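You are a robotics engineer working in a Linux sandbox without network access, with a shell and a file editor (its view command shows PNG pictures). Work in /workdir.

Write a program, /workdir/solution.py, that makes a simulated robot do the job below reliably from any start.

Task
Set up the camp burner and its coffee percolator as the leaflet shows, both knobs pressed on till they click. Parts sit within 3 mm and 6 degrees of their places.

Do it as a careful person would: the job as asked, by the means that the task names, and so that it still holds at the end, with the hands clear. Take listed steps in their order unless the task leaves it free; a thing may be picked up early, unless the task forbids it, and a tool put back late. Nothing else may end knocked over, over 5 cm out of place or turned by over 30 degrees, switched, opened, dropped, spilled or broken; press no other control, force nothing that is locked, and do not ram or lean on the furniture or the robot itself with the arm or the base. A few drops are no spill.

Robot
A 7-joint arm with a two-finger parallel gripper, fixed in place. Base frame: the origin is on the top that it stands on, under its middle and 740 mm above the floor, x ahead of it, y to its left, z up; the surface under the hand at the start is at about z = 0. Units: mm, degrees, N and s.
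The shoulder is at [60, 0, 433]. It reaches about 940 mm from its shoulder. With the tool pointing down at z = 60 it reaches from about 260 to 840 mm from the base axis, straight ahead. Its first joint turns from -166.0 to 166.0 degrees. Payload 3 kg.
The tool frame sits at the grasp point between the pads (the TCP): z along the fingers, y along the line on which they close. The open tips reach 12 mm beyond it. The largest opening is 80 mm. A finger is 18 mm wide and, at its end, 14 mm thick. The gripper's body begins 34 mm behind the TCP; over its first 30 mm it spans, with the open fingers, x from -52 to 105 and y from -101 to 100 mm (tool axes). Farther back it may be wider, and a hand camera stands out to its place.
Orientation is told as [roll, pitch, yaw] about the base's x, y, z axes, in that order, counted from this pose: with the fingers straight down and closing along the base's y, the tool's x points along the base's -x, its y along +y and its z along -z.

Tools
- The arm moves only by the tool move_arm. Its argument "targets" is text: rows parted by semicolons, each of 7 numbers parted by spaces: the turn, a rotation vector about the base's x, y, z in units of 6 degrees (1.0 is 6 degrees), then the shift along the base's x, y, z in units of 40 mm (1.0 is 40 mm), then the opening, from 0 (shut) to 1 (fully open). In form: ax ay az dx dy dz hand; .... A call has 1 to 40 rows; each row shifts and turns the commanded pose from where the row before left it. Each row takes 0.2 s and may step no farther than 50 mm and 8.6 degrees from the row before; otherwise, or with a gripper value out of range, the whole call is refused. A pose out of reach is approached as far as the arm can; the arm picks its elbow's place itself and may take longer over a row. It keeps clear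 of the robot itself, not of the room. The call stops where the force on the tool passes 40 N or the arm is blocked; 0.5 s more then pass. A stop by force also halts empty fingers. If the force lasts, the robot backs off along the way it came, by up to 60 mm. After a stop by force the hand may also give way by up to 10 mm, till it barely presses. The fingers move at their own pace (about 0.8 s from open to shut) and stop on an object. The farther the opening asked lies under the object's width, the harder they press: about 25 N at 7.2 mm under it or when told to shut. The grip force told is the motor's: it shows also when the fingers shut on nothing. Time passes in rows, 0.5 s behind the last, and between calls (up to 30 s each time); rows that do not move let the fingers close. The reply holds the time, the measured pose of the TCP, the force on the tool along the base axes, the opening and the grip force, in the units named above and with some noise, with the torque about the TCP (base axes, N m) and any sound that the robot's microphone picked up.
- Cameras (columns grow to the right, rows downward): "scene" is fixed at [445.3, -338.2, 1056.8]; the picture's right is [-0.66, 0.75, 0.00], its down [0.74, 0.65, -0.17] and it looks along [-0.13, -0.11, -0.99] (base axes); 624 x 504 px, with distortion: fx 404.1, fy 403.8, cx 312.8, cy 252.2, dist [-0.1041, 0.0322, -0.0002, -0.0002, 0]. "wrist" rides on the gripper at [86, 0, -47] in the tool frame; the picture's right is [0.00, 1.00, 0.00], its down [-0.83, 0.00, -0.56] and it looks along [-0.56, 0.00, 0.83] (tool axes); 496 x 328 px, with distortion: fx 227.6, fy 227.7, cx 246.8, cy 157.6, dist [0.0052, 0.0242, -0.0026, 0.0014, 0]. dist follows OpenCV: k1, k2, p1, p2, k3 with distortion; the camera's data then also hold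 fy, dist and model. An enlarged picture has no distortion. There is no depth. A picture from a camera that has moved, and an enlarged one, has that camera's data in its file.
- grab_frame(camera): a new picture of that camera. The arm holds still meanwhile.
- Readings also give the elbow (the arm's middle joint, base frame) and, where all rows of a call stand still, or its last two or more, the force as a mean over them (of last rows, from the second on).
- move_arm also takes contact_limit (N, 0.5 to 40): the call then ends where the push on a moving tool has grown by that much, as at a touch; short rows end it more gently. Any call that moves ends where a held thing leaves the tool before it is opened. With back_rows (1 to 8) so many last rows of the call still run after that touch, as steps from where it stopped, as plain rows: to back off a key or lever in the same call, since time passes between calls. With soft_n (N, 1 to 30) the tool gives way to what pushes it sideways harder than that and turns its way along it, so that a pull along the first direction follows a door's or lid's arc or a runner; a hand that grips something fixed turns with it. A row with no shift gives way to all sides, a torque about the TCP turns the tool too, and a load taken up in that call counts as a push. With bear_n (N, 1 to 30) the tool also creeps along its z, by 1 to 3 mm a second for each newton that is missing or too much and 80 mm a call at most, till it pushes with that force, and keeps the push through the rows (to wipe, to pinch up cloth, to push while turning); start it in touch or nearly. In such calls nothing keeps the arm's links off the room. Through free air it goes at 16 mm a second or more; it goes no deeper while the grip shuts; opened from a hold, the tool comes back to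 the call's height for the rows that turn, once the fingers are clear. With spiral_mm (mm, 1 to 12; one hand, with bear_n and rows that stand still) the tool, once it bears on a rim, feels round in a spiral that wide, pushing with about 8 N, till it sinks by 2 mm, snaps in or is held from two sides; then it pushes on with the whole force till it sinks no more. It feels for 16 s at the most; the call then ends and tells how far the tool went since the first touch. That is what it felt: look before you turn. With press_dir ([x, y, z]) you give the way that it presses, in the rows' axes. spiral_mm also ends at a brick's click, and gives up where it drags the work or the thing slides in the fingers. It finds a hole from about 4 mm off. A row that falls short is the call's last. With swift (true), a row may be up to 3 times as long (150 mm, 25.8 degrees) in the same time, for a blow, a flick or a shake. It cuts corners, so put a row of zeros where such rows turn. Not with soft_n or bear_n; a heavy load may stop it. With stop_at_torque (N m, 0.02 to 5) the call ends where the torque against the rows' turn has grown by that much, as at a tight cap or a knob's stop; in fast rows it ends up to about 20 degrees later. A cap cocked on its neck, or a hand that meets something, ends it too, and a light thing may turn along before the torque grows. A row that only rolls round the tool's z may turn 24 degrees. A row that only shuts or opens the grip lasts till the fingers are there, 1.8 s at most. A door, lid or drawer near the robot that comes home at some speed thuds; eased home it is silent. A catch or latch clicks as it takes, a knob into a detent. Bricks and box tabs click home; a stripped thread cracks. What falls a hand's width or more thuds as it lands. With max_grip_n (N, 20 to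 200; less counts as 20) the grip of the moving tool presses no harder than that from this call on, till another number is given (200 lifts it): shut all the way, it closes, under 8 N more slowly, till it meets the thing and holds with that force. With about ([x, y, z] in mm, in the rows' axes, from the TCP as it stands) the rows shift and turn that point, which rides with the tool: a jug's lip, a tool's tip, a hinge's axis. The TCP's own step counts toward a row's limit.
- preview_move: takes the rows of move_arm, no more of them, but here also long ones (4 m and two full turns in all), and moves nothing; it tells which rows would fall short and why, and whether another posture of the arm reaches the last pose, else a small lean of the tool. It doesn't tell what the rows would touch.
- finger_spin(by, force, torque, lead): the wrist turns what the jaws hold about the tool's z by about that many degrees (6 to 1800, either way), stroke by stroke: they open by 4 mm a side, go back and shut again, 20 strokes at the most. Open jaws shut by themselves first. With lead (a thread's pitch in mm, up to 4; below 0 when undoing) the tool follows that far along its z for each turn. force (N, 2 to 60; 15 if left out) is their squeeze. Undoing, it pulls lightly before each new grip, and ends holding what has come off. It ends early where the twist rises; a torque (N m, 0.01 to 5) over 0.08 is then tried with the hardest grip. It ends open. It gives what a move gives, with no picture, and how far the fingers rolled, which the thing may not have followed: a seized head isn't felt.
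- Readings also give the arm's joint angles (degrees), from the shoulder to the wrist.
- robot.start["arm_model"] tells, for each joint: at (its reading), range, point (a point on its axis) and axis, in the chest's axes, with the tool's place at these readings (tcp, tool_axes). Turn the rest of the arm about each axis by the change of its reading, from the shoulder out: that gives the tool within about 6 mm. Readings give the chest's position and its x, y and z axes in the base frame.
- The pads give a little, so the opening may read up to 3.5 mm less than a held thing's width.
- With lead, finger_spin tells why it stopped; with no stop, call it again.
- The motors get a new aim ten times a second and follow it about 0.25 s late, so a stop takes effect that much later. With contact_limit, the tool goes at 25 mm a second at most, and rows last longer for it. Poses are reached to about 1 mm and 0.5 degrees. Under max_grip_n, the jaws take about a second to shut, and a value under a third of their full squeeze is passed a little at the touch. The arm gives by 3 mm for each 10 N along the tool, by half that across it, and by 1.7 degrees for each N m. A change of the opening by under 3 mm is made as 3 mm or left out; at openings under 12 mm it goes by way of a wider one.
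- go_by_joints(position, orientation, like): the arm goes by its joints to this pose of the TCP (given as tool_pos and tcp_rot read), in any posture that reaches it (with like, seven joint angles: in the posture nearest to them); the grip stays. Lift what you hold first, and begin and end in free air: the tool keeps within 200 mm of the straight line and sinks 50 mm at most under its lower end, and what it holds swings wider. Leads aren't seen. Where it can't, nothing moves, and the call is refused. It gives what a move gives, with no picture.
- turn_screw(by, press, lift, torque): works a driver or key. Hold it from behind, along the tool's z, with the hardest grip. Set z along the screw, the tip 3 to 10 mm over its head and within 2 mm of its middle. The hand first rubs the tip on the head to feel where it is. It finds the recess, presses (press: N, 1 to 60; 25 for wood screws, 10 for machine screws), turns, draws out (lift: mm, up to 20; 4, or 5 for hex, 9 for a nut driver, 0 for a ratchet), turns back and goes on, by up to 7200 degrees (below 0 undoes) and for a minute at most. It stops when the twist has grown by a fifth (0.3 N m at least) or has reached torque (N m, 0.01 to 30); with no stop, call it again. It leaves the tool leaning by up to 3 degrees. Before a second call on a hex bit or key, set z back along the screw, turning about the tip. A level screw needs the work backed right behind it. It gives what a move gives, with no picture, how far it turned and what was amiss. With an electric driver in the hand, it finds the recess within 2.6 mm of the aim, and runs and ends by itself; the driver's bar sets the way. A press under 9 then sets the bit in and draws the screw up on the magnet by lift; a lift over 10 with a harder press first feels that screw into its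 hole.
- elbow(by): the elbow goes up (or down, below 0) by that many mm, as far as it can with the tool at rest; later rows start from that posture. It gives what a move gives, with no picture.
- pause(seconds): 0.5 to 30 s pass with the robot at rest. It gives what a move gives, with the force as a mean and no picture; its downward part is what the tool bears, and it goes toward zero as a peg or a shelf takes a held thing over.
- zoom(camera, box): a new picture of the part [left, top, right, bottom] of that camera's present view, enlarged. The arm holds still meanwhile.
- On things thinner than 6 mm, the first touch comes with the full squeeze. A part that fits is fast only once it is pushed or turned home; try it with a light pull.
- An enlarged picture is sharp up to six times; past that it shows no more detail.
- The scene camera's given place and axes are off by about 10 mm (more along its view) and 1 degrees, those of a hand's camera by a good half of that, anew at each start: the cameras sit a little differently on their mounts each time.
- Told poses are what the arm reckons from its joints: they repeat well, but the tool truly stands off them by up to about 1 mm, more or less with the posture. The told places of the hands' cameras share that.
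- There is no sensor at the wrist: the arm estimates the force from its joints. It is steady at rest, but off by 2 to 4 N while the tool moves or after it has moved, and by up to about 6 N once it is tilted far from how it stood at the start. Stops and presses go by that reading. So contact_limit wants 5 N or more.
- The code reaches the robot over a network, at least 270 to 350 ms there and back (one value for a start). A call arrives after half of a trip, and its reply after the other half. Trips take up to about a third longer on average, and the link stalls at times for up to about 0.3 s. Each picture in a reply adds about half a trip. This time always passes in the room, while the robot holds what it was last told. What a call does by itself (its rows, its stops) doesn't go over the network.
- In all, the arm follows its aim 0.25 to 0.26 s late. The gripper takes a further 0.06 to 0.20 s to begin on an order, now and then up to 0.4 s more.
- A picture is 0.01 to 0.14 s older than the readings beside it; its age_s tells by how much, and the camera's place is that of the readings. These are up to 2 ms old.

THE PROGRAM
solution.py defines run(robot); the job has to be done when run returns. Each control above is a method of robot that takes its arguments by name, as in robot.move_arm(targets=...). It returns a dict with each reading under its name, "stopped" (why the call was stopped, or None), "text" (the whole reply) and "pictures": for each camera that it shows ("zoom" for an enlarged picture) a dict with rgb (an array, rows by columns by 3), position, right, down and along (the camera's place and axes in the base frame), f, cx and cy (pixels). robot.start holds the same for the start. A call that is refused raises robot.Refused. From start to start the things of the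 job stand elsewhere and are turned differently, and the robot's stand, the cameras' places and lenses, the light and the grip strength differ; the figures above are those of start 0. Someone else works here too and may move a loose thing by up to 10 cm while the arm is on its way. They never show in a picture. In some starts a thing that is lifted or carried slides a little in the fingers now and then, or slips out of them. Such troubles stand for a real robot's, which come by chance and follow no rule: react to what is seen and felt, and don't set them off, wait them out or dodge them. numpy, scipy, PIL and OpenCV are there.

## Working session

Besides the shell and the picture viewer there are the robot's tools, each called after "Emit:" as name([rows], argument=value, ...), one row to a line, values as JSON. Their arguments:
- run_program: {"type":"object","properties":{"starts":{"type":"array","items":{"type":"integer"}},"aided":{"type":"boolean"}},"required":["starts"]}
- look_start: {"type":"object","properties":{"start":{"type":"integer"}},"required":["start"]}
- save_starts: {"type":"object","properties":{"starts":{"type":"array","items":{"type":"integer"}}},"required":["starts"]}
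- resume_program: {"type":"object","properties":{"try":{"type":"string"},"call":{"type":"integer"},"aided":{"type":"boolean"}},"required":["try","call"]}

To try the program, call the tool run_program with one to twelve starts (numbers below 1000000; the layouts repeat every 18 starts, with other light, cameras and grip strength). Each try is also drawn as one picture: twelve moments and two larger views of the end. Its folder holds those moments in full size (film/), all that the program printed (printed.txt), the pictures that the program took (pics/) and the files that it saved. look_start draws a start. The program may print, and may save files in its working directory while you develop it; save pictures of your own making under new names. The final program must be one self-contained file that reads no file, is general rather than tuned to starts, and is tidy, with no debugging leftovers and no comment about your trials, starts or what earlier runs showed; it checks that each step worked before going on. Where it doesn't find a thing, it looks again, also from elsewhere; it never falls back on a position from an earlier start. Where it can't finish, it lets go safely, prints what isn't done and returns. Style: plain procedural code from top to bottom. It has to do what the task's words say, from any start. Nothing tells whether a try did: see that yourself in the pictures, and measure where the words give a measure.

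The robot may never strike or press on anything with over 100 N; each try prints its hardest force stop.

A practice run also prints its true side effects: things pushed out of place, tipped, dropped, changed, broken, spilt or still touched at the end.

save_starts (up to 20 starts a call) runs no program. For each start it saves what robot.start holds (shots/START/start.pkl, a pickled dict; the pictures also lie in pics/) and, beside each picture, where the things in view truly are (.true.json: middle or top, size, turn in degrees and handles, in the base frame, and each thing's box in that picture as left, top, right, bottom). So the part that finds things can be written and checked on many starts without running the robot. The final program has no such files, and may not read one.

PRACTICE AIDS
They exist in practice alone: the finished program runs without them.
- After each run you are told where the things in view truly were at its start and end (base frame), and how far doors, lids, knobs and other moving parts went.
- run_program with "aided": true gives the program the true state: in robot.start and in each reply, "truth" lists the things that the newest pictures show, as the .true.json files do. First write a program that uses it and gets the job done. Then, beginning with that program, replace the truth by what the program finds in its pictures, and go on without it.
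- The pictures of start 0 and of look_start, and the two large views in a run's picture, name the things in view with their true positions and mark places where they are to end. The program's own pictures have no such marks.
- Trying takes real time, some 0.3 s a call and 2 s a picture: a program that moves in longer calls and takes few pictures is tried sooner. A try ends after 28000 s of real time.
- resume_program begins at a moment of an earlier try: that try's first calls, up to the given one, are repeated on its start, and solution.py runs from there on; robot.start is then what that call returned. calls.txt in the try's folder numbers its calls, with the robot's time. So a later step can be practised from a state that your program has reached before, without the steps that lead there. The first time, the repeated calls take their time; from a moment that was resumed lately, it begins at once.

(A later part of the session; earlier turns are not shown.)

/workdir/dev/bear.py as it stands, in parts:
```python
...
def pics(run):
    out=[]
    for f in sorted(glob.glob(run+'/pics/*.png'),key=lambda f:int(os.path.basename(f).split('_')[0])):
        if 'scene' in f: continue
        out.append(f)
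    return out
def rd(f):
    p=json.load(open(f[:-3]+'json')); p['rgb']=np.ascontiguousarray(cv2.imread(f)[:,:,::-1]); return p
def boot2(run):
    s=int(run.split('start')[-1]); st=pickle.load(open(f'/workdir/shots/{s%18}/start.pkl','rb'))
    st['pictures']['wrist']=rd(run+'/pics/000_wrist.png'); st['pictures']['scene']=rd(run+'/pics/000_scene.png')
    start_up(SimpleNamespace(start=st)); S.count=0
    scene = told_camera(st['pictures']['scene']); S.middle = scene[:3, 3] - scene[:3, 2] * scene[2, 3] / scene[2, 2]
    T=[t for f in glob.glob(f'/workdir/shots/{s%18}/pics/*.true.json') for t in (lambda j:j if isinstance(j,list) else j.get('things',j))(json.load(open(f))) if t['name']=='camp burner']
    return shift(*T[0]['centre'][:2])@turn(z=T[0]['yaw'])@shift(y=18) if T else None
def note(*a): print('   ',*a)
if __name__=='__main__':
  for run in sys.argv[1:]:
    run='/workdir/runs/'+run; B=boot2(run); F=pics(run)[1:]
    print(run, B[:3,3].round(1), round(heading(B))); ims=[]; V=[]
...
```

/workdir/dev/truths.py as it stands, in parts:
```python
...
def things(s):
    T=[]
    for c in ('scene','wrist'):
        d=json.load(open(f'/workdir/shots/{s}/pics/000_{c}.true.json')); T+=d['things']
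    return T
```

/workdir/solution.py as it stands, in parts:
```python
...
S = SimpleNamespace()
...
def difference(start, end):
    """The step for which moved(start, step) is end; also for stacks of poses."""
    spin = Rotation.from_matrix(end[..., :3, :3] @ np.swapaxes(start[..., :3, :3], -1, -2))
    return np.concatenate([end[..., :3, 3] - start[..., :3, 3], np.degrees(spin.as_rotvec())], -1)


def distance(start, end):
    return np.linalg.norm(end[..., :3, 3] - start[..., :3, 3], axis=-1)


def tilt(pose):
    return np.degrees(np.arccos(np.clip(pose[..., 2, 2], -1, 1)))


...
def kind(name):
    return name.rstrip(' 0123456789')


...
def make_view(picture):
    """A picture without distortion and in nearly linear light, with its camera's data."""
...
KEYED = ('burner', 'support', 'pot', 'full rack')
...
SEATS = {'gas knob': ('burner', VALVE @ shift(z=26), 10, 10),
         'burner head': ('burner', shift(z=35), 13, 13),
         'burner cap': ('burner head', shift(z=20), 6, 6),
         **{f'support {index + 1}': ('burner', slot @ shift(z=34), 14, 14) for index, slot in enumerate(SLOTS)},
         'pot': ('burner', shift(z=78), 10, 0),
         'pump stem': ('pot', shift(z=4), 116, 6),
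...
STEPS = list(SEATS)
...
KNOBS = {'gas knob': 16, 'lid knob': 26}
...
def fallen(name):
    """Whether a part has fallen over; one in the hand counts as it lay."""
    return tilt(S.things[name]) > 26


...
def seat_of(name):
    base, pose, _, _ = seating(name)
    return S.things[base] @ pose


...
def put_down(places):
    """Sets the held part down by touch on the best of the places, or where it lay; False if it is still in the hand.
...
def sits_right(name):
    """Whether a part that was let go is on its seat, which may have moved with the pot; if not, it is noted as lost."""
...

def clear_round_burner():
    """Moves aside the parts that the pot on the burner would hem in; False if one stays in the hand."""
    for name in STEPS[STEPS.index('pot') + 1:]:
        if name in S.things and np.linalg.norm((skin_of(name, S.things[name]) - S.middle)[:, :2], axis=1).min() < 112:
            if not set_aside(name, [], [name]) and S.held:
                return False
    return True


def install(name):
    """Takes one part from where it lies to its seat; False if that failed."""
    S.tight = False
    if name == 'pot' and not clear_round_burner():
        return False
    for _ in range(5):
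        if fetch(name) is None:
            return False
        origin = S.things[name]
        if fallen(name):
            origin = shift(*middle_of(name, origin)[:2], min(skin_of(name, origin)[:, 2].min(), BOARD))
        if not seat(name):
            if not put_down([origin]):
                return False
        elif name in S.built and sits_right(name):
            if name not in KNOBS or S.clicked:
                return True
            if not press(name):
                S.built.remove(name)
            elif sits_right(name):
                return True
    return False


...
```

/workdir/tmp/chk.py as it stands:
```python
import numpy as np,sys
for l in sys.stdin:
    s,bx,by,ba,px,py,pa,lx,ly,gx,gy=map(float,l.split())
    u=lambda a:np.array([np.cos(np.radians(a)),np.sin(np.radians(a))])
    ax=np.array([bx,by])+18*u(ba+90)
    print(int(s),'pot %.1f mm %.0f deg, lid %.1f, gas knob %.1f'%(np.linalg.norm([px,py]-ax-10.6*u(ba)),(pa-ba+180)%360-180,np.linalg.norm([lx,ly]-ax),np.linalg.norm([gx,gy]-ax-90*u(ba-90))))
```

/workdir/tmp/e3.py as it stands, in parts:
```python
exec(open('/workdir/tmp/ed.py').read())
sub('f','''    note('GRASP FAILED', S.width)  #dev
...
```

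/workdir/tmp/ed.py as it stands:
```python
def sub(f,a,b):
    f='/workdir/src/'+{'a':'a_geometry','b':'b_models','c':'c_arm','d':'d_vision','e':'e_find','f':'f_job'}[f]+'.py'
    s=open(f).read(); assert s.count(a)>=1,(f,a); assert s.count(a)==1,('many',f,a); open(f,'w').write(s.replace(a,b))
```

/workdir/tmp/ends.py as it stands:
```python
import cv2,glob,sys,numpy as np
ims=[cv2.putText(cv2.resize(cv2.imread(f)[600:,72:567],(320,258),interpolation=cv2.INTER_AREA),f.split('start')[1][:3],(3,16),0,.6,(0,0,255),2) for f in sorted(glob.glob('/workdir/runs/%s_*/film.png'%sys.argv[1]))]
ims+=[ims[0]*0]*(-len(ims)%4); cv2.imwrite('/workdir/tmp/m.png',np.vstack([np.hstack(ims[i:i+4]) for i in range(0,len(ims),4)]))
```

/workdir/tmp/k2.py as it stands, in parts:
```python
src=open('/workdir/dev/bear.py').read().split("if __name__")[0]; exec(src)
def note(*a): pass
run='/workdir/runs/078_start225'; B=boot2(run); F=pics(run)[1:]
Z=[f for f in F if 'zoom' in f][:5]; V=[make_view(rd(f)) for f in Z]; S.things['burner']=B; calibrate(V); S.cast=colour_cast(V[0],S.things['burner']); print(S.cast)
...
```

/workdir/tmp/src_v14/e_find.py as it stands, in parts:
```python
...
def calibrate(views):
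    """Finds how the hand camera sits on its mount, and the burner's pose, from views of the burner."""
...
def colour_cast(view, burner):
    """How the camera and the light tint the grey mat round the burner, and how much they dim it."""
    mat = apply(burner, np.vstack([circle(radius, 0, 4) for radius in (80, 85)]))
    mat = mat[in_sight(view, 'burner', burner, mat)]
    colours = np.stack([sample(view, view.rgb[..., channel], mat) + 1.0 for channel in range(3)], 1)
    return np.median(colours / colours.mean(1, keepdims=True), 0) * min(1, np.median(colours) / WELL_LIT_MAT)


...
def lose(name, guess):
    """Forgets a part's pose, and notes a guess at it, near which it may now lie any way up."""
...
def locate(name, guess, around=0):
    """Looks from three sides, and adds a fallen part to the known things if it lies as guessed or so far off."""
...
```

Emit:
run_program(starts=[225,232,233,234,235,236,237,238,239,240,241,242])

```text
start 225: the program ran to its end; ended at 1068 s after 453 calls; force stops 0; side effects: none; picture: runs/080_start225/film.png
truly, at the start (base frame, mm): camp burner middle [199.0, -480.0, 24.0], turned 88.0 degrees; burner head middle [123.0, -719.0, 21.0], turned 3.0 degrees; burner cap middle [75.0, -800.0, 13.0], turned -27.0 degrees; pot support middle [320.0, -650.0, 35.0], turned 90.0 degrees; pot support middle [270.0, -650.0, 35.0], turned 90.0 degrees; pot support middle [220.0, -650.0, 35.0], turned 90.0 degrees; coffee pot middle [150.0, -293.0, 68.0], turned 120.0 degrees; pump stem middle [94.0, -633.0, 68.0], turned -150.0 degrees; coffee basket middle [215.0, -156.0, 27.0], turned 90.0 degrees; spreader plate middle [311.0, -143.0, 14.0], turned -101.0 degrees; pot lid middle [341.0, -315.0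, 19.0], turned 141.0 degrees; gas knob middle [266.0, -799.0, 16.0], turned 69.0 degrees; lid knob middle [221.0, -595.0, 21.0], turned -24.0 degrees; percolator leaflet middle [-119.0, -488.0, 133.0], turned 87.0 degrees; burner board middle [220.0, -707.0, 12.0], turned 90.0 degrees
truly, at the end (base frame, mm): camp burner middle [199.0, -480.0, 24.0], turned 88.0 degrees; pot support middle [204.0, -443.0, 61.0], turned 58.0 degrees; pot support middle [201.0, -518.0, 61.0], turned -62.0 degrees; pot support middle [138.0, -478.0, 61.0], turned 178.0 degrees; coffee pot middle [181.0, -469.0, 138.0], turned 88.0 degrees; pot lid middle [181.0, -481.0, 203.0], turned -102.0 degrees; gas knob middle [271.0, -483.0, 34.0], turned -40.0 degrees; lid knob middle [181.0, -481.0, 215.0], turned 93.0 degrees; percolator leaflet middle [-119.0, -488.0, 133.0], turned 87.0 degrees; burner board middle [220.0, -707.0, 12.0], turned 90.0 degrees; coffee pot board middle [220.0, -248.0, 4.0], turned 90.0 degrees
The pot slipped out of the fingers; looking for it again.

start 232: the program ran to its end; ended at 931 s after 371 calls; force stops 0; side effects: none; picture: runs/080_start232/film.png
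truly, at the start (base frame, mm): camp burner middle [145.0, -485.0, 24.0], turned 90.0 degrees; burner head middle [118.0, -641.0, 21.0], turned 50.0 degrees; burner cap middle [159.0, -788.0, 16.0], turned -109.0 degrees; pot support middle [283.0, -659.0, 35.0], turned 89.0 degrees; pot support middle [233.0, -658.0, 35.0], turned 89.0 degrees; pot support middle [183.0, -657.0, 35.0], turned 89.0 degrees; coffee pot middle [42.0, -337.0, 68.0], turned 175.0 degrees; pump stem middle [23.0, -808.0, 64.0], turned 157.0 degrees; coffee basket middle [165.0, -156.0, 27.0], turned 90.0 degrees; spreader plate middle [295.0, -162.0, 14.0], turned 148.0 degrees; pot lid middle [249.0, -335.0, 19.0], turned 143.0 degrees; gas knob middle [314.0, -690.0, 16.0], turned 4.0 degrees; lid knob middle [218.0, -608.0, 21.0], turned 100.0 degrees; coffee pot board middle [170.0, -248.0, 4.0], turned 90.0 degrees
truly, at the end (base frame, mm): camp burner middle [145.0, -485.0, 24.0], turned 90.0 degrees; pot support middle [149.0, -448.0, 61.0], turned 60.0 degrees; pot support middle [149.0, -522.0, 61.0], turned -60.0 degrees; coffee pot middle [128.0, -474.0, 138.0], turned 90.0 degrees; pump stem middle [127.0, -485.0, 142.0], turned 7.0 degrees; coffee basket middle [127.0, -485.0, 166.0], turned 65.0 degrees; spreader plate middle [295.0, -162.0, 14.0], turned 148.0 degrees; pot lid middle [249.0, -335.0, 19.0], turned 143.0 degrees; gas knob middle [217.0, -484.0, 34.0], turned 4.0 degrees; lid knob middle [218.0, -608.0, 21.0], turned 100.0 degrees; percolator leaflet middle [-169.0, -454.0, 133.0], turned 83.0 degrees; burner board middle [182.0, -714.0, 12.0], turned 89.0 degrees; coffee pot board middle [170.0, -248.0, 4.0], turned 90.0 degrees
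The basket slipped out of the fingers; looking for it again.
Not done: basket, spreader plate, lid, lid knob

start 233: the program ran to its end; ended at 995 s after 441 calls; force stops 1, the hardest at 40 N; side effects: none; picture: runs/080_start233/film.png
truly, at the start (base frame, mm): camp burner middle [158.0, -499.0, 24.0], turned -57.0 degrees; burner head middle [-61.0, -377.0, 23.0], turned -45.0 degrees; burner cap middle [-29.0, -308.0, 16.0], turned 177.0 degrees; pot support middle [-14.0, -439.0, 35.0], turned -45.0 degrees; pot support middle [22.0, -403.0, 35.0], turned -45.0 degrees; pot support middle [57.0, -368.0, 35.0], turned -45.0 degrees; coffee pot middle [359.0, -570.0, 68.0], turned -15.0 degrees; pump stem middle [128.0, -334.0, 68.0], turned 134.0 degrees; coffee basket middle [410.0, -713.0, 27.0], turned -45.0 degrees; spreader plate middle [329.0, -788.0, 14.0], turned 72.0 degrees; pot lid middle [200.0, -681.0, 19.0], turned -52.0 degrees; gas knob middle [-72.0, -446.0, 12.0], turned 79.0 degrees; lid knob middle [90.0, -227.0, 21.0], turned -140.0 degrees; percolator leaflet middle [491.0, -330.0, 133.0], turned -47.0 degrees; coffee pot board middle [341.0, -652.0, 4.0], turned -45.0 degrees; burner board middle [16.0, -327.0, 12.0], turned -45.0 degrees
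truly, at the end (base frame, mm): camp burner middle [158.0, -499.0, 24.0], turned -57.0 degrees; pot support middle [175.0, -533.0, 61.0], turned -87.0 degrees; pot support middle [135.0, -470.0, 61.0], turned 153.0 degrees; pot support middle [210.0, -466.0, 61.0], turned 32.0 degrees; coffee pot middle [181.0, -499.0, 138.0], turned -57.0 degrees; pot lid middle [176.0, -490.0, 203.0], turned -94.0 degrees; gas knob middle [98.0, -538.0, 34.0], turned 64.0 degrees; lid knob middle [176.0, -490.0, 215.0], turned -122.0 degrees; burner board middle [16.0, -327.0, 12.0], turned -45.0 degrees; percolator leaflet middle [491.0, -330.0, 133.0], turned -47.0 degrees; coffee pot board middle [341.0, -652.0, 4.0], turned -45.0 degrees

start 234: the program ran to its end; ended at 1201 s after 502 calls; force stops 0; side effects: none; picture: runs/080_start234/film.png
truly, at the start (base frame, mm): camp burner middle [177.0, -487.0, 24.0], turned 84.0 degrees; burner head middle [93.0, -807.0, 21.0], turned 120.0 degrees; burner cap middle [216.0, -722.0, 16.0], turned 163.0 degrees; pot support middle [268.0, -651.0, 35.0], turned 90.0 degrees; pot support middle [218.0, -651.0, 35.0], turned 90.0 degrees; pot support middle [168.0, -651.0, 35.0], turned 90.0 degrees; coffee pot middle [100.0, -293.0, 68.0], turned 120.0 degrees; pump stem middle [35.0, -670.0, 68.0], turned 177.0 degrees; coffee basket middle [165.0, -156.0, 27.0], turned 90.0 degrees; spreader plate middle [298.0, -130.0, 14.0], turned 91.0 degrees; pot lid middle [245.0, -308.0, 19.0], turned 90.0 degrees; gas knob middle [115.0, -623.0, 16.0], turned -137.0 degrees; lid knob middle [23.0, -785.0, 18.0], turned -96.0 degrees; percolator leaflet middle [-132.0, -503.0, 133.0], turned 88.0 degrees
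truly, at the end (base frame, mm): camp burner middle [177.0, -487.0, 24.0], turned 84.0 degrees; pot support middle [185.0, -449.0, 61.0], turned 54.0 degrees; pot support middle [177.0, -525.0, 61.0], turned -66.0 degrees; pot support middle [116.0, -481.0, 61.0], turned 174.0 degrees; coffee pot middle [160.0, -474.0, 138.0], turned 84.0 degrees; pot lid middle [158.0, -485.0, 203.0], turned -126.0 degrees; gas knob middle [249.0, -494.0, 34.0], turned 22.0 degrees; lid knob middle [158.0, -485.0, 215.0], turned 79.0 degrees; percolator leaflet middle [-132.0, -503.0, 133.0], turned 88.0 degrees; burner board middle [168.0, -709.0, 12.0], turned 90.0 degrees; coffee pot board middle [170.0, -248.0, 4.0], turned 90.0 degrees
The pot didn't come up in the fingers; looking for it again.

start 235: the program ran to its end; ended at 828 s after 403 calls; force stops 0; side effects: none; picture: runs/080_start235/film.png
truly, at the start (base frame, mm): camp burner middle [506.0, 157.0, 24.0], turned 41.0 degrees; burner head middle [484.0, -18.0, 13.0], turned -148.0 degrees; burner cap middle [177.0, 63.0, 16.0], turned 60.0 degrees; pot support middle [437.0, 3.0, 35.0], turned 45.0 degrees; pot support middle [401.0, 39.0, 35.0], turned 45.0 degrees; pot support middle [366.0, 74.0, 35.0], turned 45.0 degrees; coffee pot middle [461.0, 356.0, 66.0], turned 46.0 degrees; pump stem middle [320.0, 163.0, 68.0], turned 155.0 degrees; coffee basket middle [715.0, 416.0, 27.0], turned 38.0 degrees; spreader plate middle [798.0, 362.0, 14.0], turned 114.0 degrees; pot lid middle [664.0, 234.0, 19.0], turned 111.0 degrees; lid knob middle [291.0, -49.0, 21.0], turned 22.0 degrees; burner board middle [325.0, 33.0, 12.0], turned 45.0 degrees; coffee pot board middle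 [646.0, 356.0, 4.0], turned 38.0 degrees
truly, at the end (base frame, mm): camp burner middle [506.0, 157.0, 24.0], turned 41.0 degrees; pot support middle [537.0, 180.0, 61.0], turned 12.0 degrees; pot support middle [481.0, 130.0, 61.0], turned -108.0 degrees; pot support middle [466.0, 204.0, 61.0], turned 131.0 degrees; coffee pot middle [502.0, 178.0, 138.0], turned 41.0 degrees; pot lid middle [493.0, 171.0, 203.0], turned 167.0 degrees; gas knob middle [554.0, 103.0, 34.0], turned 167.0 degrees; lid knob middle [493.0, 171.0, 215.0], turned 49.0 degrees; burner board middle [325.0, 34.0, 12.0], turned 45.0 degrees; percolator leaflet middle [236.0, 416.0, 133.0], turned 35.0 degrees; coffee pot board middle [646.0, 356.0, 4.0], turned 38.0 degrees

start 236: the program ran to its end; ended at 839 s after 399 calls; force stops 1, the hardest at 40 N; side effects: none; picture: runs/080_start236/film.png
truly, at the start (base frame, mm): camp burner middle [459.0, -204.0, 24.0], turned 4.0 degrees; burner head middle [200.0, -123.0, 21.0], turned 91.0 degrees; burner cap middle [209.0, -366.0, 13.0], turned -39.0 degrees; pot support middle [280.0, -321.0, 35.0], turned 0.0 degrees; pot support middle [280.0, -271.0, 35.0], turned 0.0 degrees; pot support middle [280.0, -221.0, 35.0], turned 0.0 degrees; coffee pot middle [650.0, -164.0, 68.0], turned 33.0 degrees; pump stem middle [287.0, -136.0, 68.0], turned 0.0 degrees; coffee basket middle [791.0, -223.0, 27.0], turned 3.0 degrees; spreader plate middle [800.0, -310.0, 14.0], turned -175.0 degrees; pot lid middle [620.0, -345.0, 19.0], turned -40.0 degrees; gas knob middle [146.0, -147.0, 16.0], turned -107.0 degrees; lid knob middle [277.0, -73.0, 18.0], turned 22.0 degrees; burner board middle [222.0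, -222.0, 12.0], turned 0.0 degrees; coffee pot board middle [699.0, -232.0, 4.0], turned 3.0 degrees; percolator leaflet middle [396.0, 88.0, 133.0], turned -1.0 degrees
truly, at the end (base frame, mm): camp burner middle [459.0, -204.0, 24.0], turned 4.0 degrees; pot support middle [498.0, -204.0, 61.0], turned -26.0 degrees; pot support middle [422.0, -211.0, 61.0], turned -146.0 degrees; pot support middle [455.0, -142.0, 61.0], turned 94.0 degrees; coffee pot middle [469.0, -185.0, 138.0], turned 4.0 degrees; pot lid middle [458.0, -186.0, 203.0], turned 9.0 degrees; gas knob middle [465.0, -275.0, 34.0], turned -88.0 degrees; lid knob middle [458.0, -186.0, 215.0], turned 101.0 degrees; percolator leaflet middle [396.0, 88.0, 133.0], turned -1.0 degrees; burner board middle [222.0, -222.0, 12.0], turned 0.0 degrees; coffee pot board middle [699.0, -232.0, 4.0], turned 3.0 degrees

start 237: the program ran to its end; ended at 1256 s after 481 calls; force stops 1, the hardest at 40 N; side effects: none; picture: runs/080_start237/film.png
truly, at the start (base frame, mm): camp burner middle [142.0, -489.0, 24.0], turned 95.0 degrees; burner head middle [269.0, -722.0, 23.0], turned 90.0 degrees; burner cap middle [139.0, -809.0, 16.0], turned 72.0 degrees; pot support middle [278.0, -645.0, 35.0], turned 90.0 degrees; pot support middle [228.0, -645.0, 35.0], turned 90.0 degrees; pot support middle [178.0, -645.0, 35.0], turned 90.0 degrees; coffee pot middle [116.0, -297.0, 68.0], turned 118.0 degrees; pump stem middle [93.0, -638.0, 68.0], turned 90.0 degrees; coffee basket middle [187.0, -163.0, 27.0], turned 88.0 degrees; spreader plate middle [283.0, -199.0, 14.0], turned 88.0 degrees; pot lid middle [292.0, -329.0, 19.0], turned 124.0 degrees; gas knob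 middle [228.0, -806.0, 16.0], turned 59.0 degrees; lid knob middle [73.0, -701.0, 21.0], turned 134.0 degrees; coffee pot board middle [188.0, -255.0, 4.0], turned 88.0 degrees; percolator leaflet middle [-139.0, -576.0, 133.0], turned 80.0 degrees; burner board middle [178.0, -703.0, 12.0], turned 90.0 degrees
truly, at the end (base frame, mm): camp burner middle [143.0, -489.0, 24.0], turned 95.0 degrees; pot support middle [143.0, -451.0, 61.0], turned 65.0 degrees; pot support middle [149.0, -525.0, 61.0], turned -55.0 degrees; pot support middle [82.0, -494.0, 61.0], turned -175.0 degrees; coffee pot middle [124.0, -480.0, 138.0], turned 92.0 degrees; pot lid middle [125.0, -491.0, 203.0], turned 176.0 degrees; gas knob middle [214.0, -483.0, 34.0], turned -27.0 degrees; lid knob middle [125.0, -491.0, 215.0], turned -162.0 degrees; percolator leaflet middle [-139.0, -576.0, 133.0], turned 80.0 degrees; burner board middle [176.0, -702.0, 12.0], turned 91.0 degrees

start 238: the program ran to its end; ended at 773 s after 373 calls; force stops 0; side effects: none; picture: runs/080_start238/film.png
truly, at the start (base frame, mm): camp burner middle [455.0, -215.0, 24.0], turned 131.0 degrees; burner head middle [681.0, -468.0, 21.0], turned 89.0 degrees; burner cap middle [725.0, -388.0, 16.0], turned 148.0 degrees; pot support middle [671.0, -277.0, 35.0], turned 130.0 degrees; pot support middle [633.0, -309.0, 35.0], turned 130.0 degrees; pot support middle [595.0, -341.0, 35.0], turned 130.0 degrees; coffee pot middle [278.0, -137.0, 68.0], turned 165.0 degrees; pump stem middle [462.0, -426.0, 64.0], turned 49.0 degrees; coffee basket middle [227.0, 6.0, 27.0], turned 135.0 degrees; spreader plate middle [260.0, 138.0, 10.0], turned -155.0 degrees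; pot lid middle [391.0, -45.0, 19.0], turned 135.0 degrees; gas knob middle [737.0, -307.0, 16.0], turned 30.0 degrees; lid knob middle [582.0, -515.0, 21.0], turned -9.0 degrees; percolator leaflet middle [184.0, -394.0, 133.0], turned 122.0 degrees; coffee pot board middle [296.0, -55.0, 4.0], turned 135.0 degrees
truly, at the end (base frame, mm): camp burner middle [455.0, -215.0, 24.0], turned 131.0 degrees; pot support middle [483.0, -240.0, 61.0], turned -19.0 degrees; pot support middle [409.0, -255.0, 61.0], turned -139.0 degrees; coffee pot middle [434.0, -218.0, 138.0], turned 132.0 degrees; pot lid middle [441.0, -227.0, 203.0], turned 72.0 degrees; gas knob middle [509.0, -167.0, 34.0], turned 42.0 degrees; lid knob middle [441.0, -227.0, 215.0], turned -132.0 degrees; burner board middle [632.0, -385.0, 12.0], turned 130.0 degrees; percolator leaflet middle [184.0, -394.0, 133.0], turned 122.0 degrees; coffee pot board middle [296.0, -55.0, 4.0], turned 135.0 degrees

start 239: the program ran to its end; ended at 853 s after 400 calls; force stops 0; side effects: none; picture: runs/080_start239/film.png
truly, at the start (base frame, mm): camp burner middle [214.0, -485.0, 24.0], turned 84.0 degrees; burner head middle [353.0, -752.0, 21.0], turned 133.0 degrees; burner cap middle [76.0, -818.0, 13.0], turned 15.0 degrees; pot support middle [320.0, -650.0, 35.0], turned 90.0 degrees; pot support middle [270.0, -650.0, 35.0], turned 90.0 degrees; pot support middle [220.0, -650.0, 35.0], turned 90.0 degrees; coffee pot middle [136.0, -338.0, 68.0], turned -179.0 degrees; pump stem middle [200.0, -737.0, 68.0], turned 58.0 degrees; coffee basket middle [281.0, -84.0, 23.0], turned -65.0 degrees; spreader plate middle [370.0, -195.0, 11.0], turned 7.0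 degrees; pot lid middle [338.0, -316.0, 19.0], turned 173.0 degrees; gas knob middle [282.0, -600.0, 16.0], turned 98.0 degrees; lid knob middle [164.0, -661.0, 21.0], turned 32.0 degrees; percolator leaflet middle [-96.0, -596.0, 133.0], turned 99.0 degrees
truly, at the end (base frame, mm): camp burner middle [214.0, -485.0, 24.0], turned 84.0 degrees; pot support middle [213.0, -523.0, 61.0], turned -66.0 degrees; pot support middle [153.0, -479.0, 61.0], turned 174.0 degrees; coffee pot middle [196.0, -473.0, 138.0], turned 84.0 degrees; pot lid middle [195.0, -485.0, 203.0], turned -149.0 degrees; gas knob middle [285.0, -493.0, 34.0], turned 2.0 degrees; lid knob middle [195.0, -485.0, 215.0], turned 71.0 degrees; percolator leaflet middle [-96.0, -596.0, 133.0], turned 99.0 degrees; burner board middle [220.0, -707.0, 12.0], turned 90.0 degrees; coffee pot board middle [220.0, -248.0, 4.0], turned 90.0 degrees

start 240: the program ran to its end; ended at 844 s after 406 calls; force stops 0; side effects: none; picture: runs/080_start240/film.png
truly, at the start (base frame, mm): camp burner middle [454.0, -203.0, 24.0], turned 0.0 degrees; burner head middle [223.0, -310.0, 23.0], turned 0.0 degrees; burner cap middle [156.0, -205.0, 16.0], turned -4.0 degrees; pot support middle [300.0, -320.0, 35.0], turned 0.0 degrees; pot support middle [300.0, -270.0, 35.0], turned 0.0 degrees; pot support middle [300.0, -220.0, 35.0], turned 0.0 degrees; coffee pot middle [666.0, -134.0, 68.0], turned 28.0 degrees; pump stem middle [220.0, -59.0, 64.0], turned -84.0 degrees; coffee basket middle [801.0, -204.0, 27.0], turned -2.0 degrees; spreader plate middle [824.0, -335.0, 14.0], turned -78.0 degrees; pot lid middle [602.0, -303.0, 19.0], turned -88.0 degrees;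 gas knob middle [369.0, -352.0, 12.0], turned 105.0 degrees; lid knob middle [342.0, -169.0, 21.0], turned -106.0 degrees; percolator leaflet middle [381.0, 90.0, 133.0], turned 5.0 degrees; coffee pot board middle [709.0, -206.0, 4.0], turned -2.0 degrees
truly, at the end (base frame, mm): camp burner middle [454.0, -203.0, 24.0], turned 0.0 degrees; pot support middle [492.0, -207.0, 61.0], turned -30.0 degrees; pot support middle [417.0, -207.0, 61.0], turned -150.0 degrees; pot support middle [454.0, -142.0, 61.0], turned 90.0 degrees; coffee pot middle [465.0, -185.0, 138.0], turned 0.0 degrees; pot lid middle [454.0, -185.0, 203.0], turned -119.0 degrees; gas knob middle [454.0, -275.0, 34.0], turned 179.0 degrees; lid knob middle [454.0, -185.0, 215.0], turned -107.0 degrees; percolator leaflet middle [381.0, 90.0, 133.0], turned 5.0 degrees; burner board middle [243.0, -220.0, 12.0], turned 0.0 degrees; coffee pot board middle [709.0, -206.0, 4.0], turned -2.0 degrees

start 241: the program ran to its end; ended at 908 s after 415 calls; force stops 0; side effects: none; picture: runs/080_start241/film.png
truly, at the start (base frame, mm): camp burner middle [483.0, -184.0, 24.0], turned 133.0 degrees; burner head middle [701.0, -440.0, 21.0], turned 61.0 degrees; burner cap middle [671.0, -169.0, 13.0], turned 121.0 degrees; pot support middle [688.0, -243.0, 35.0], turned 135.0 degrees; pot support middle [652.0, -278.0, 35.0], turned 135.0 degrees; pot support middle [616.0, -313.0, 35.0], turned 135.0 degrees; coffee pot middle [313.0, -102.0, 68.0], turned 165.0 degrees; pump stem middle [550.0, -314.0, 68.0], turned 136.0 degrees; coffee basket middle [262.0, 42.0, 27.0], turned 135.0 degrees; spreader plate middle [344.0, 165.0, 13.0], turned 57.0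 degrees; pot lid middle [426.0, -9.0, 19.0], turned 135.0 degrees; gas knob middle [618.0, -437.0, 16.0], turned -37.0 degrees; lid knob middle [834.0, -325.0, 18.0], turned -112.0 degrees; percolator leaflet middle [293.0, -439.0, 133.0], turned 153.0 degrees; burner board middle [657.0, -354.0, 12.0], turned 135.0 degrees
truly, at the end (base frame, mm): camp burner middle [483.0, -184.0, 24.0], turned 133.0 degrees; pot support middle [460.0, -154.0, 61.0], turned 103.0 degrees; pot support middle [511.0, -208.0, 61.0], turned -16.0 degrees; pot support middle [438.0, -225.0, 61.0], turned -137.0 degrees; coffee pot middle [462.0, -188.0, 138.0], turned 134.0 degrees; pot lid middle [470.0, -196.0, 203.0], turned 14.0 degrees; gas knob middle [535.0, -134.0, 34.0], turned 37.0 degrees; lid knob middle [470.0, -196.0, 215.0], turned 48.0 degrees; percolator leaflet middle [293.0, -439.0, 133.0], turned 153.0 degrees; burner board middle [657.0, -354.0, 12.0], turned 135.0 degrees; coffee pot board middle [331.0, -20.0, 4.0], turned 135.0 degrees

start 242: the program ran to its end; ended at 760 s after 370 calls; force stops 0; side effects: none; picture: runs/080_start242/film.png
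truly, at the start (base frame, mm): camp burner middle [145.0, -485.0, 24.0], turned 90.0 degrees; burner head middle [290.0, -583.0, 13.0], turned -171.0 degrees; burner cap middle [24.0, -798.0, 13.0], turned -47.0 degrees; pot support middle [275.0, -651.0, 35.0], turned 87.0 degrees; pot support middle [225.0, -649.0, 35.0], turned 87.0 degrees; pot support middle [175.0, -646.0, 35.0], turned 87.0 degrees; coffee pot middle [86.0, -325.0, 68.0], turned 156.0 degrees; pump stem middle [162.0, -707.0, 68.0], turned -160.0 degrees; coffee basket middle [177.0, -156.0, 27.0], turned 89.0 degrees; spreader plate middle [299.0, -139.0, 14.0], turned -3.0 degrees; pot lid middle [287.0, -315.0, 19.0], turned 117.0 degrees; gas knob middle [100.0, -806.0, 16.0], turned 17.0 degrees; lid knob middle [188.0, -807.0, 21.0], turned 25.0 degrees; coffee pot board middle [181.0, -248.0, 4.0], turned 89.0 degrees; percolator leaflet middle [-149.0, -585.0, 133.0], turned 89.0 degrees; burner board middle [172.0, -704.0, 12.0], turned 87.0 degrees
truly, at the end (base frame, mm): camp burner middle [145.0, -485.0, 24.0], turned 90.0 degrees; pot support middle [149.0, -447.0, 61.0], turned 60.0 degrees; pot support middle [149.0, -523.0, 61.0], turned -60.0 degrees; pot support middle [84.0, -485.0, 61.0], turned 180.0 degrees; coffee pot middle [128.0, -474.0, 138.0], turned 91.0 degrees; pot lid middle [128.0, -485.0, 203.0], turned 132.0 degrees; gas knob middle [217.0, -485.0, 34.0], turned -57.0 degrees; lid knob middle [128.0, -485.0, 215.0], turned 145.0 degrees; percolator leaflet middle [-149.0, -585.0, 133.0], turned 89.0 degrees; burner board middle [172.0, -704.0, 12.0], turned 87.0 degrees; coffee pot board middle [181.0, -248.0, 4.0], turned 89.0 degrees
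```

```bash
cd /workdir && python3 tmp/chk.py <<'E'
225 199 -480 88 181 -469 88 181 -481 271 -483
233 158 -499 -57 181 -499 -57 176 -490 98 -538
234 177 -487 84 160 -474 84 158 -485 249 -494
235 506 157 41 502 178 41 493 171 554 103
236 459 -204 4 469 -185 4 458 -186 465 -275
237 143 -489 95 124 -480 92 125 -491 214 -483
238 455 -215 131 434 -218 132 441 -227 509 -167
239 214 -485 84 196 -473 84 195 -485 285 -493
240 454 -203 0 465 -185 0 454 -185 454 -275
241 483 -184 133 462 -188 134 470 -196 535 -134
242 145 -485 90 128 -474 91 128 -485 217 -485
E
python3 tmp/ends.py 080; cp tmp/m.png tmp/m0.png; python3 tmp/seq.py 080_start232 60 130 10; sed -n '/^def lose/,/^def search/p;/^def inspect/,$p' src/e_find.py
```

```text
225 pot 0.4 mm 0 deg, lid 1.6, gas knob 0.5
233 pot 2.3 mm 0 deg, lid 3.0, gas knob 0.4
234 pot 0.6 mm 0 deg, lid 1.1, gas knob 0.7
235 pot 0.5 mm 0 deg, lid 1.3, gas knob 0.8
236 pot 0.7 mm 0 deg, lid 0.3, gas knob 1.3
237 pot 0.1 mm -3 deg, lid 0.4, gas knob 0.8
238 pot 0.9 mm 1 deg, lid 0.5, gas knob 0.8
239 pot 1.3 mm 0 deg, lid 2.2, gas knob 0.8
240 pot 0.4 mm 0 deg, lid 0.0, gas knob 0.0
241 pot 0.8 mm 1 deg, lid 0.3, gas knob 1.1
242 pot 1.1 mm 1 deg, lid 1.0, gas knob 0.0
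109 109
def lose(name, guess):
    """Forgets a part's pose, and notes a guess at it, near which it may now lie any way up."""
    note('LOSE', name, middle_of(name, guess).round())  #dev
    S.things.pop(name, None)
    S.sought.append(name)
    S.fallen[name] = guess
    S.refuted = []


def is_ring(name, middle):
    """Whether what seems to be the lid knob is where the rack's wooden ring stands."""
    return (name == 'lid knob' and 'rack' in S.things
            and np.linalg.norm(middle - middle_of('rack', S.things['rack'] @ RING)) < 10)


def recognise(view, name, pose, least):
    """Adds a thing to the known ones if an enlarged view shows it near a pose."""
    pose, score = measure_loose(view, name, pose)
    note('  seen', name, '%.2f' % score, error(name, pose))  #dev
    if score > least:
        remember(name, pose)


def locate(name, guess, around=0):
    """Looks from three sides, and adds a fallen part to the known things if it lies as guessed or so far off."""
    middle = middle_of(name, guess)
    if name not in S.sought or is_ring(name, middle) or any(np.linalg.norm(middle - other) < 12 for other in S.refuted):
        return
    size, box = SIZES[kind(name)], np.vstack([np.eye(3), -np.eye(3)])
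    views = [close_up(middle + (size + 18 + around) * box, 0) for angle in (0, 120, 240)
             if look_at(middle, 230 + 1.3 * size, turn(z=angle)[:3, :3] @ (1, 0, -1.8))]
    for step in [np.zeros(3), *circle(around, 0, 99)[:8 * around]] if len(views) > 1 else []:
        pose, score = measure_any_way(views, name, shift(*step) @ guess)
        note('located', name, '%.2f' % score, (middle + step).round(), error(name, pose))  #dev
        if score > 0.45 and not is_ring(name, middle_of(name, pose)):
            remember(name, pose)
            return
    if len(S.sought) == 1:
        S.refuted.append(middle)


def scan(view, least=0.55, hopeful=0.33):
    """Looks more closely at the places of a wide view where a sought thing may be."""
    sightings = []
    for name in list(S.sought):
        for score, pose in likely_poses(view, name)[:3]:
            if score > hopeful and name in S.sought:
                note(' zoom for', name, '%.2f' % score)  #dev
                near = close_up(skin_of(name, pose), 75 if name == 'full rack' else 30)
                if name in S.fallen:
                    sightings += [(name, pose)] * int(measure_any_way([near], name, pose)[1] > least - 0.15)
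                else:
                    for _, pose in [(score, pose)] if name == 'full rack' else likely_poses(near, name)[:1]:
                        recognise(near, name, pose, least)
    for name, pose in sightings:
        locate(name, pose)


def search():
def inspect(name):
    """Looks down on a part and its neighbours, and searches for what has gone; returns the view, or None."""
    for _ in range(3):
        if name not in S.things:
            search()
        if name not in S.things or not any(look_at(S.things[name][:3, 3], span) for span in (330, 400)):
            return None
        view, known = snapshot(), set(S.things)
        review(view)
        if name in S.things:
            look_again(name)
        gone = known - set(S.things)
        scan(view)
        if not gone:
            break
        search()
    return view if name in S.things else None
```

View /workdir/tmp/m0.png

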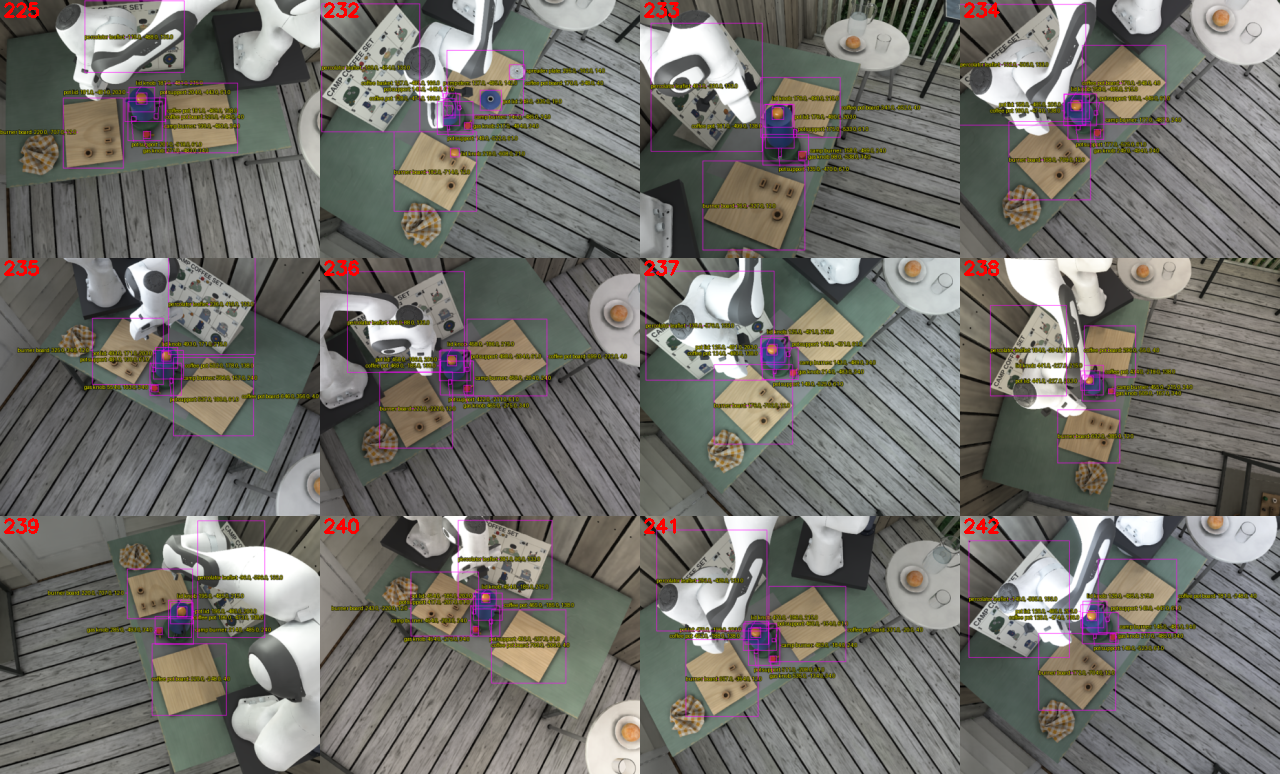

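View /workdir/tmp/m.png

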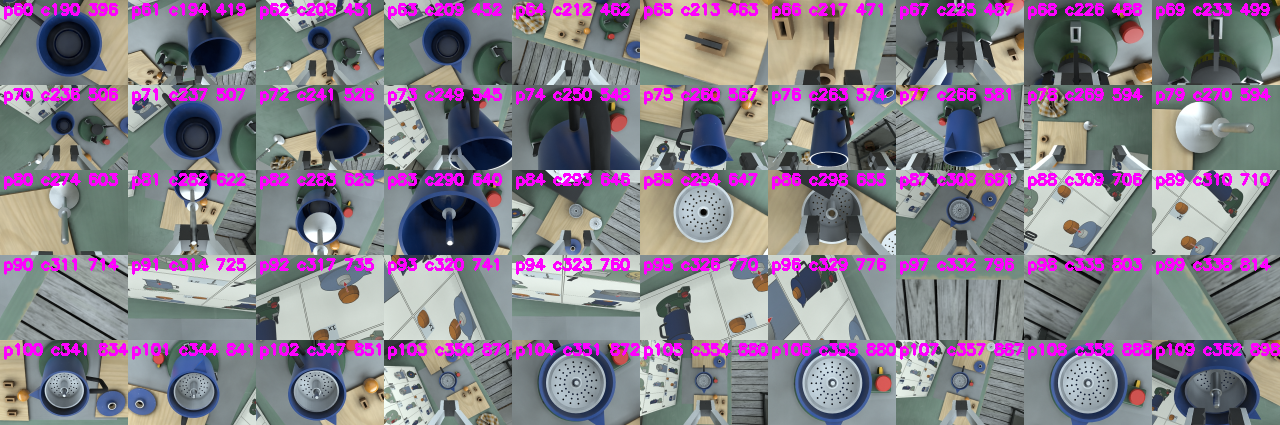

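```bash
cd /workdir && python3 - <<'E'
exec(open('/workdir/tmp/ed.py').read())
sub('f','''def clear_round_burner():''','''def fell_home(name):
    """Whether a loose-fitting round part that slipped out has dropped right onto its seat; it then counts as built."""
    if name in S.things or name in KNOBS or kind(name) in KEYED:
        return False
    search()
    if name not in S.things or tilt(S.things[name]) > 5 or distance(S.things[name], seat_of(name)) > 2.5:
        return False
    S.things[name] = seat_of(name)
    S.built.append(name)
    return sits_right(name)


def clear_round_burner():''')
sub('f','''            if not put_down([origin]):
                return False
''','''            if not put_down([origin]):
                return False
            if fell_home(name):
                return True
''')
E
./build.py final; grep -c "#dev\|note(\|truth\|open(" solution.py; awk 'length>120' solution.py | wc -l; cp solution.py tmp/solution_v15_final.py; grep -n "^KEYED" src/*.py; sed -n '/^def remember/,/^def lose/p' src/e_find.py
cat > tmp/k3.py <<'E'
src=open('/workdir/dev/bear.py').read().split("if __name__")[0]; exec(src)
def note(*a): pass
run,name,n={'a':('080_start232','basket',100),'b':('078_start225','spreader plate',115)}[sys.argv[1]]
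run='/workdir/runs/'+run; B=boot2(run); F=pics(run)[1:]
Z=[f for f in F if 'zoom' in f][:5]; V=[make_view(rd(f)) for f in Z]; S.things['burner']=B; calibrate(V); S.cast=colour_cast(V[0],S.things['burner']); S.middle=S.things['burner'][:3,3]*[1,1,0]
for k in STEPS[:STEPS.index(name)]:
    S.things[k]=S.things[SEATS[k][0]]@SEATS[k][1]; S.built.append(k)
S.sought=[]; lose(name,seat_of(name)); S.width=0
W=[make_view(rd(F[i-1])) for i in (n,n+1,n+2,n+2)]
def look_at(*a,**k): return True
def close_up(*a): return W.pop(0)
def search(): locate(name,S.fallen[name],28); print(name,difference(seat_of(name),S.things[name]).round(1),tilt(S.things[name]))
print(fell_home(name),S.built[-1],S.sought,S.fallen)
E
(timeout 60 python3 tmp/k3.py a & timeout 60 python3 tmp/k3.py b; wait)
```

```text
2068 lines
0
0
src/d_vision.py:227:KEYED = ('burner', 'support', 'pot', 'full rack')
def remember(name, pose):
    if name == 'full rack':
        S.things.update({support: pose @ holder for support, holder in HOLDERS.items()})
    S.things[name.replace('full ', '')] = pose
    S.sought.remove(name)
    S.fallen.pop(name, None)


def lose(name, guess):
spreader plate [  1.1   0.4  -1.7   0.2  -0.1 -49.8] 0.16521670042085132
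True spreader plate [] {}
basket [-0.8 -0.1  0.  -0.2  0.  -0.5] 0.16567278024477977
True basket [] {}
```

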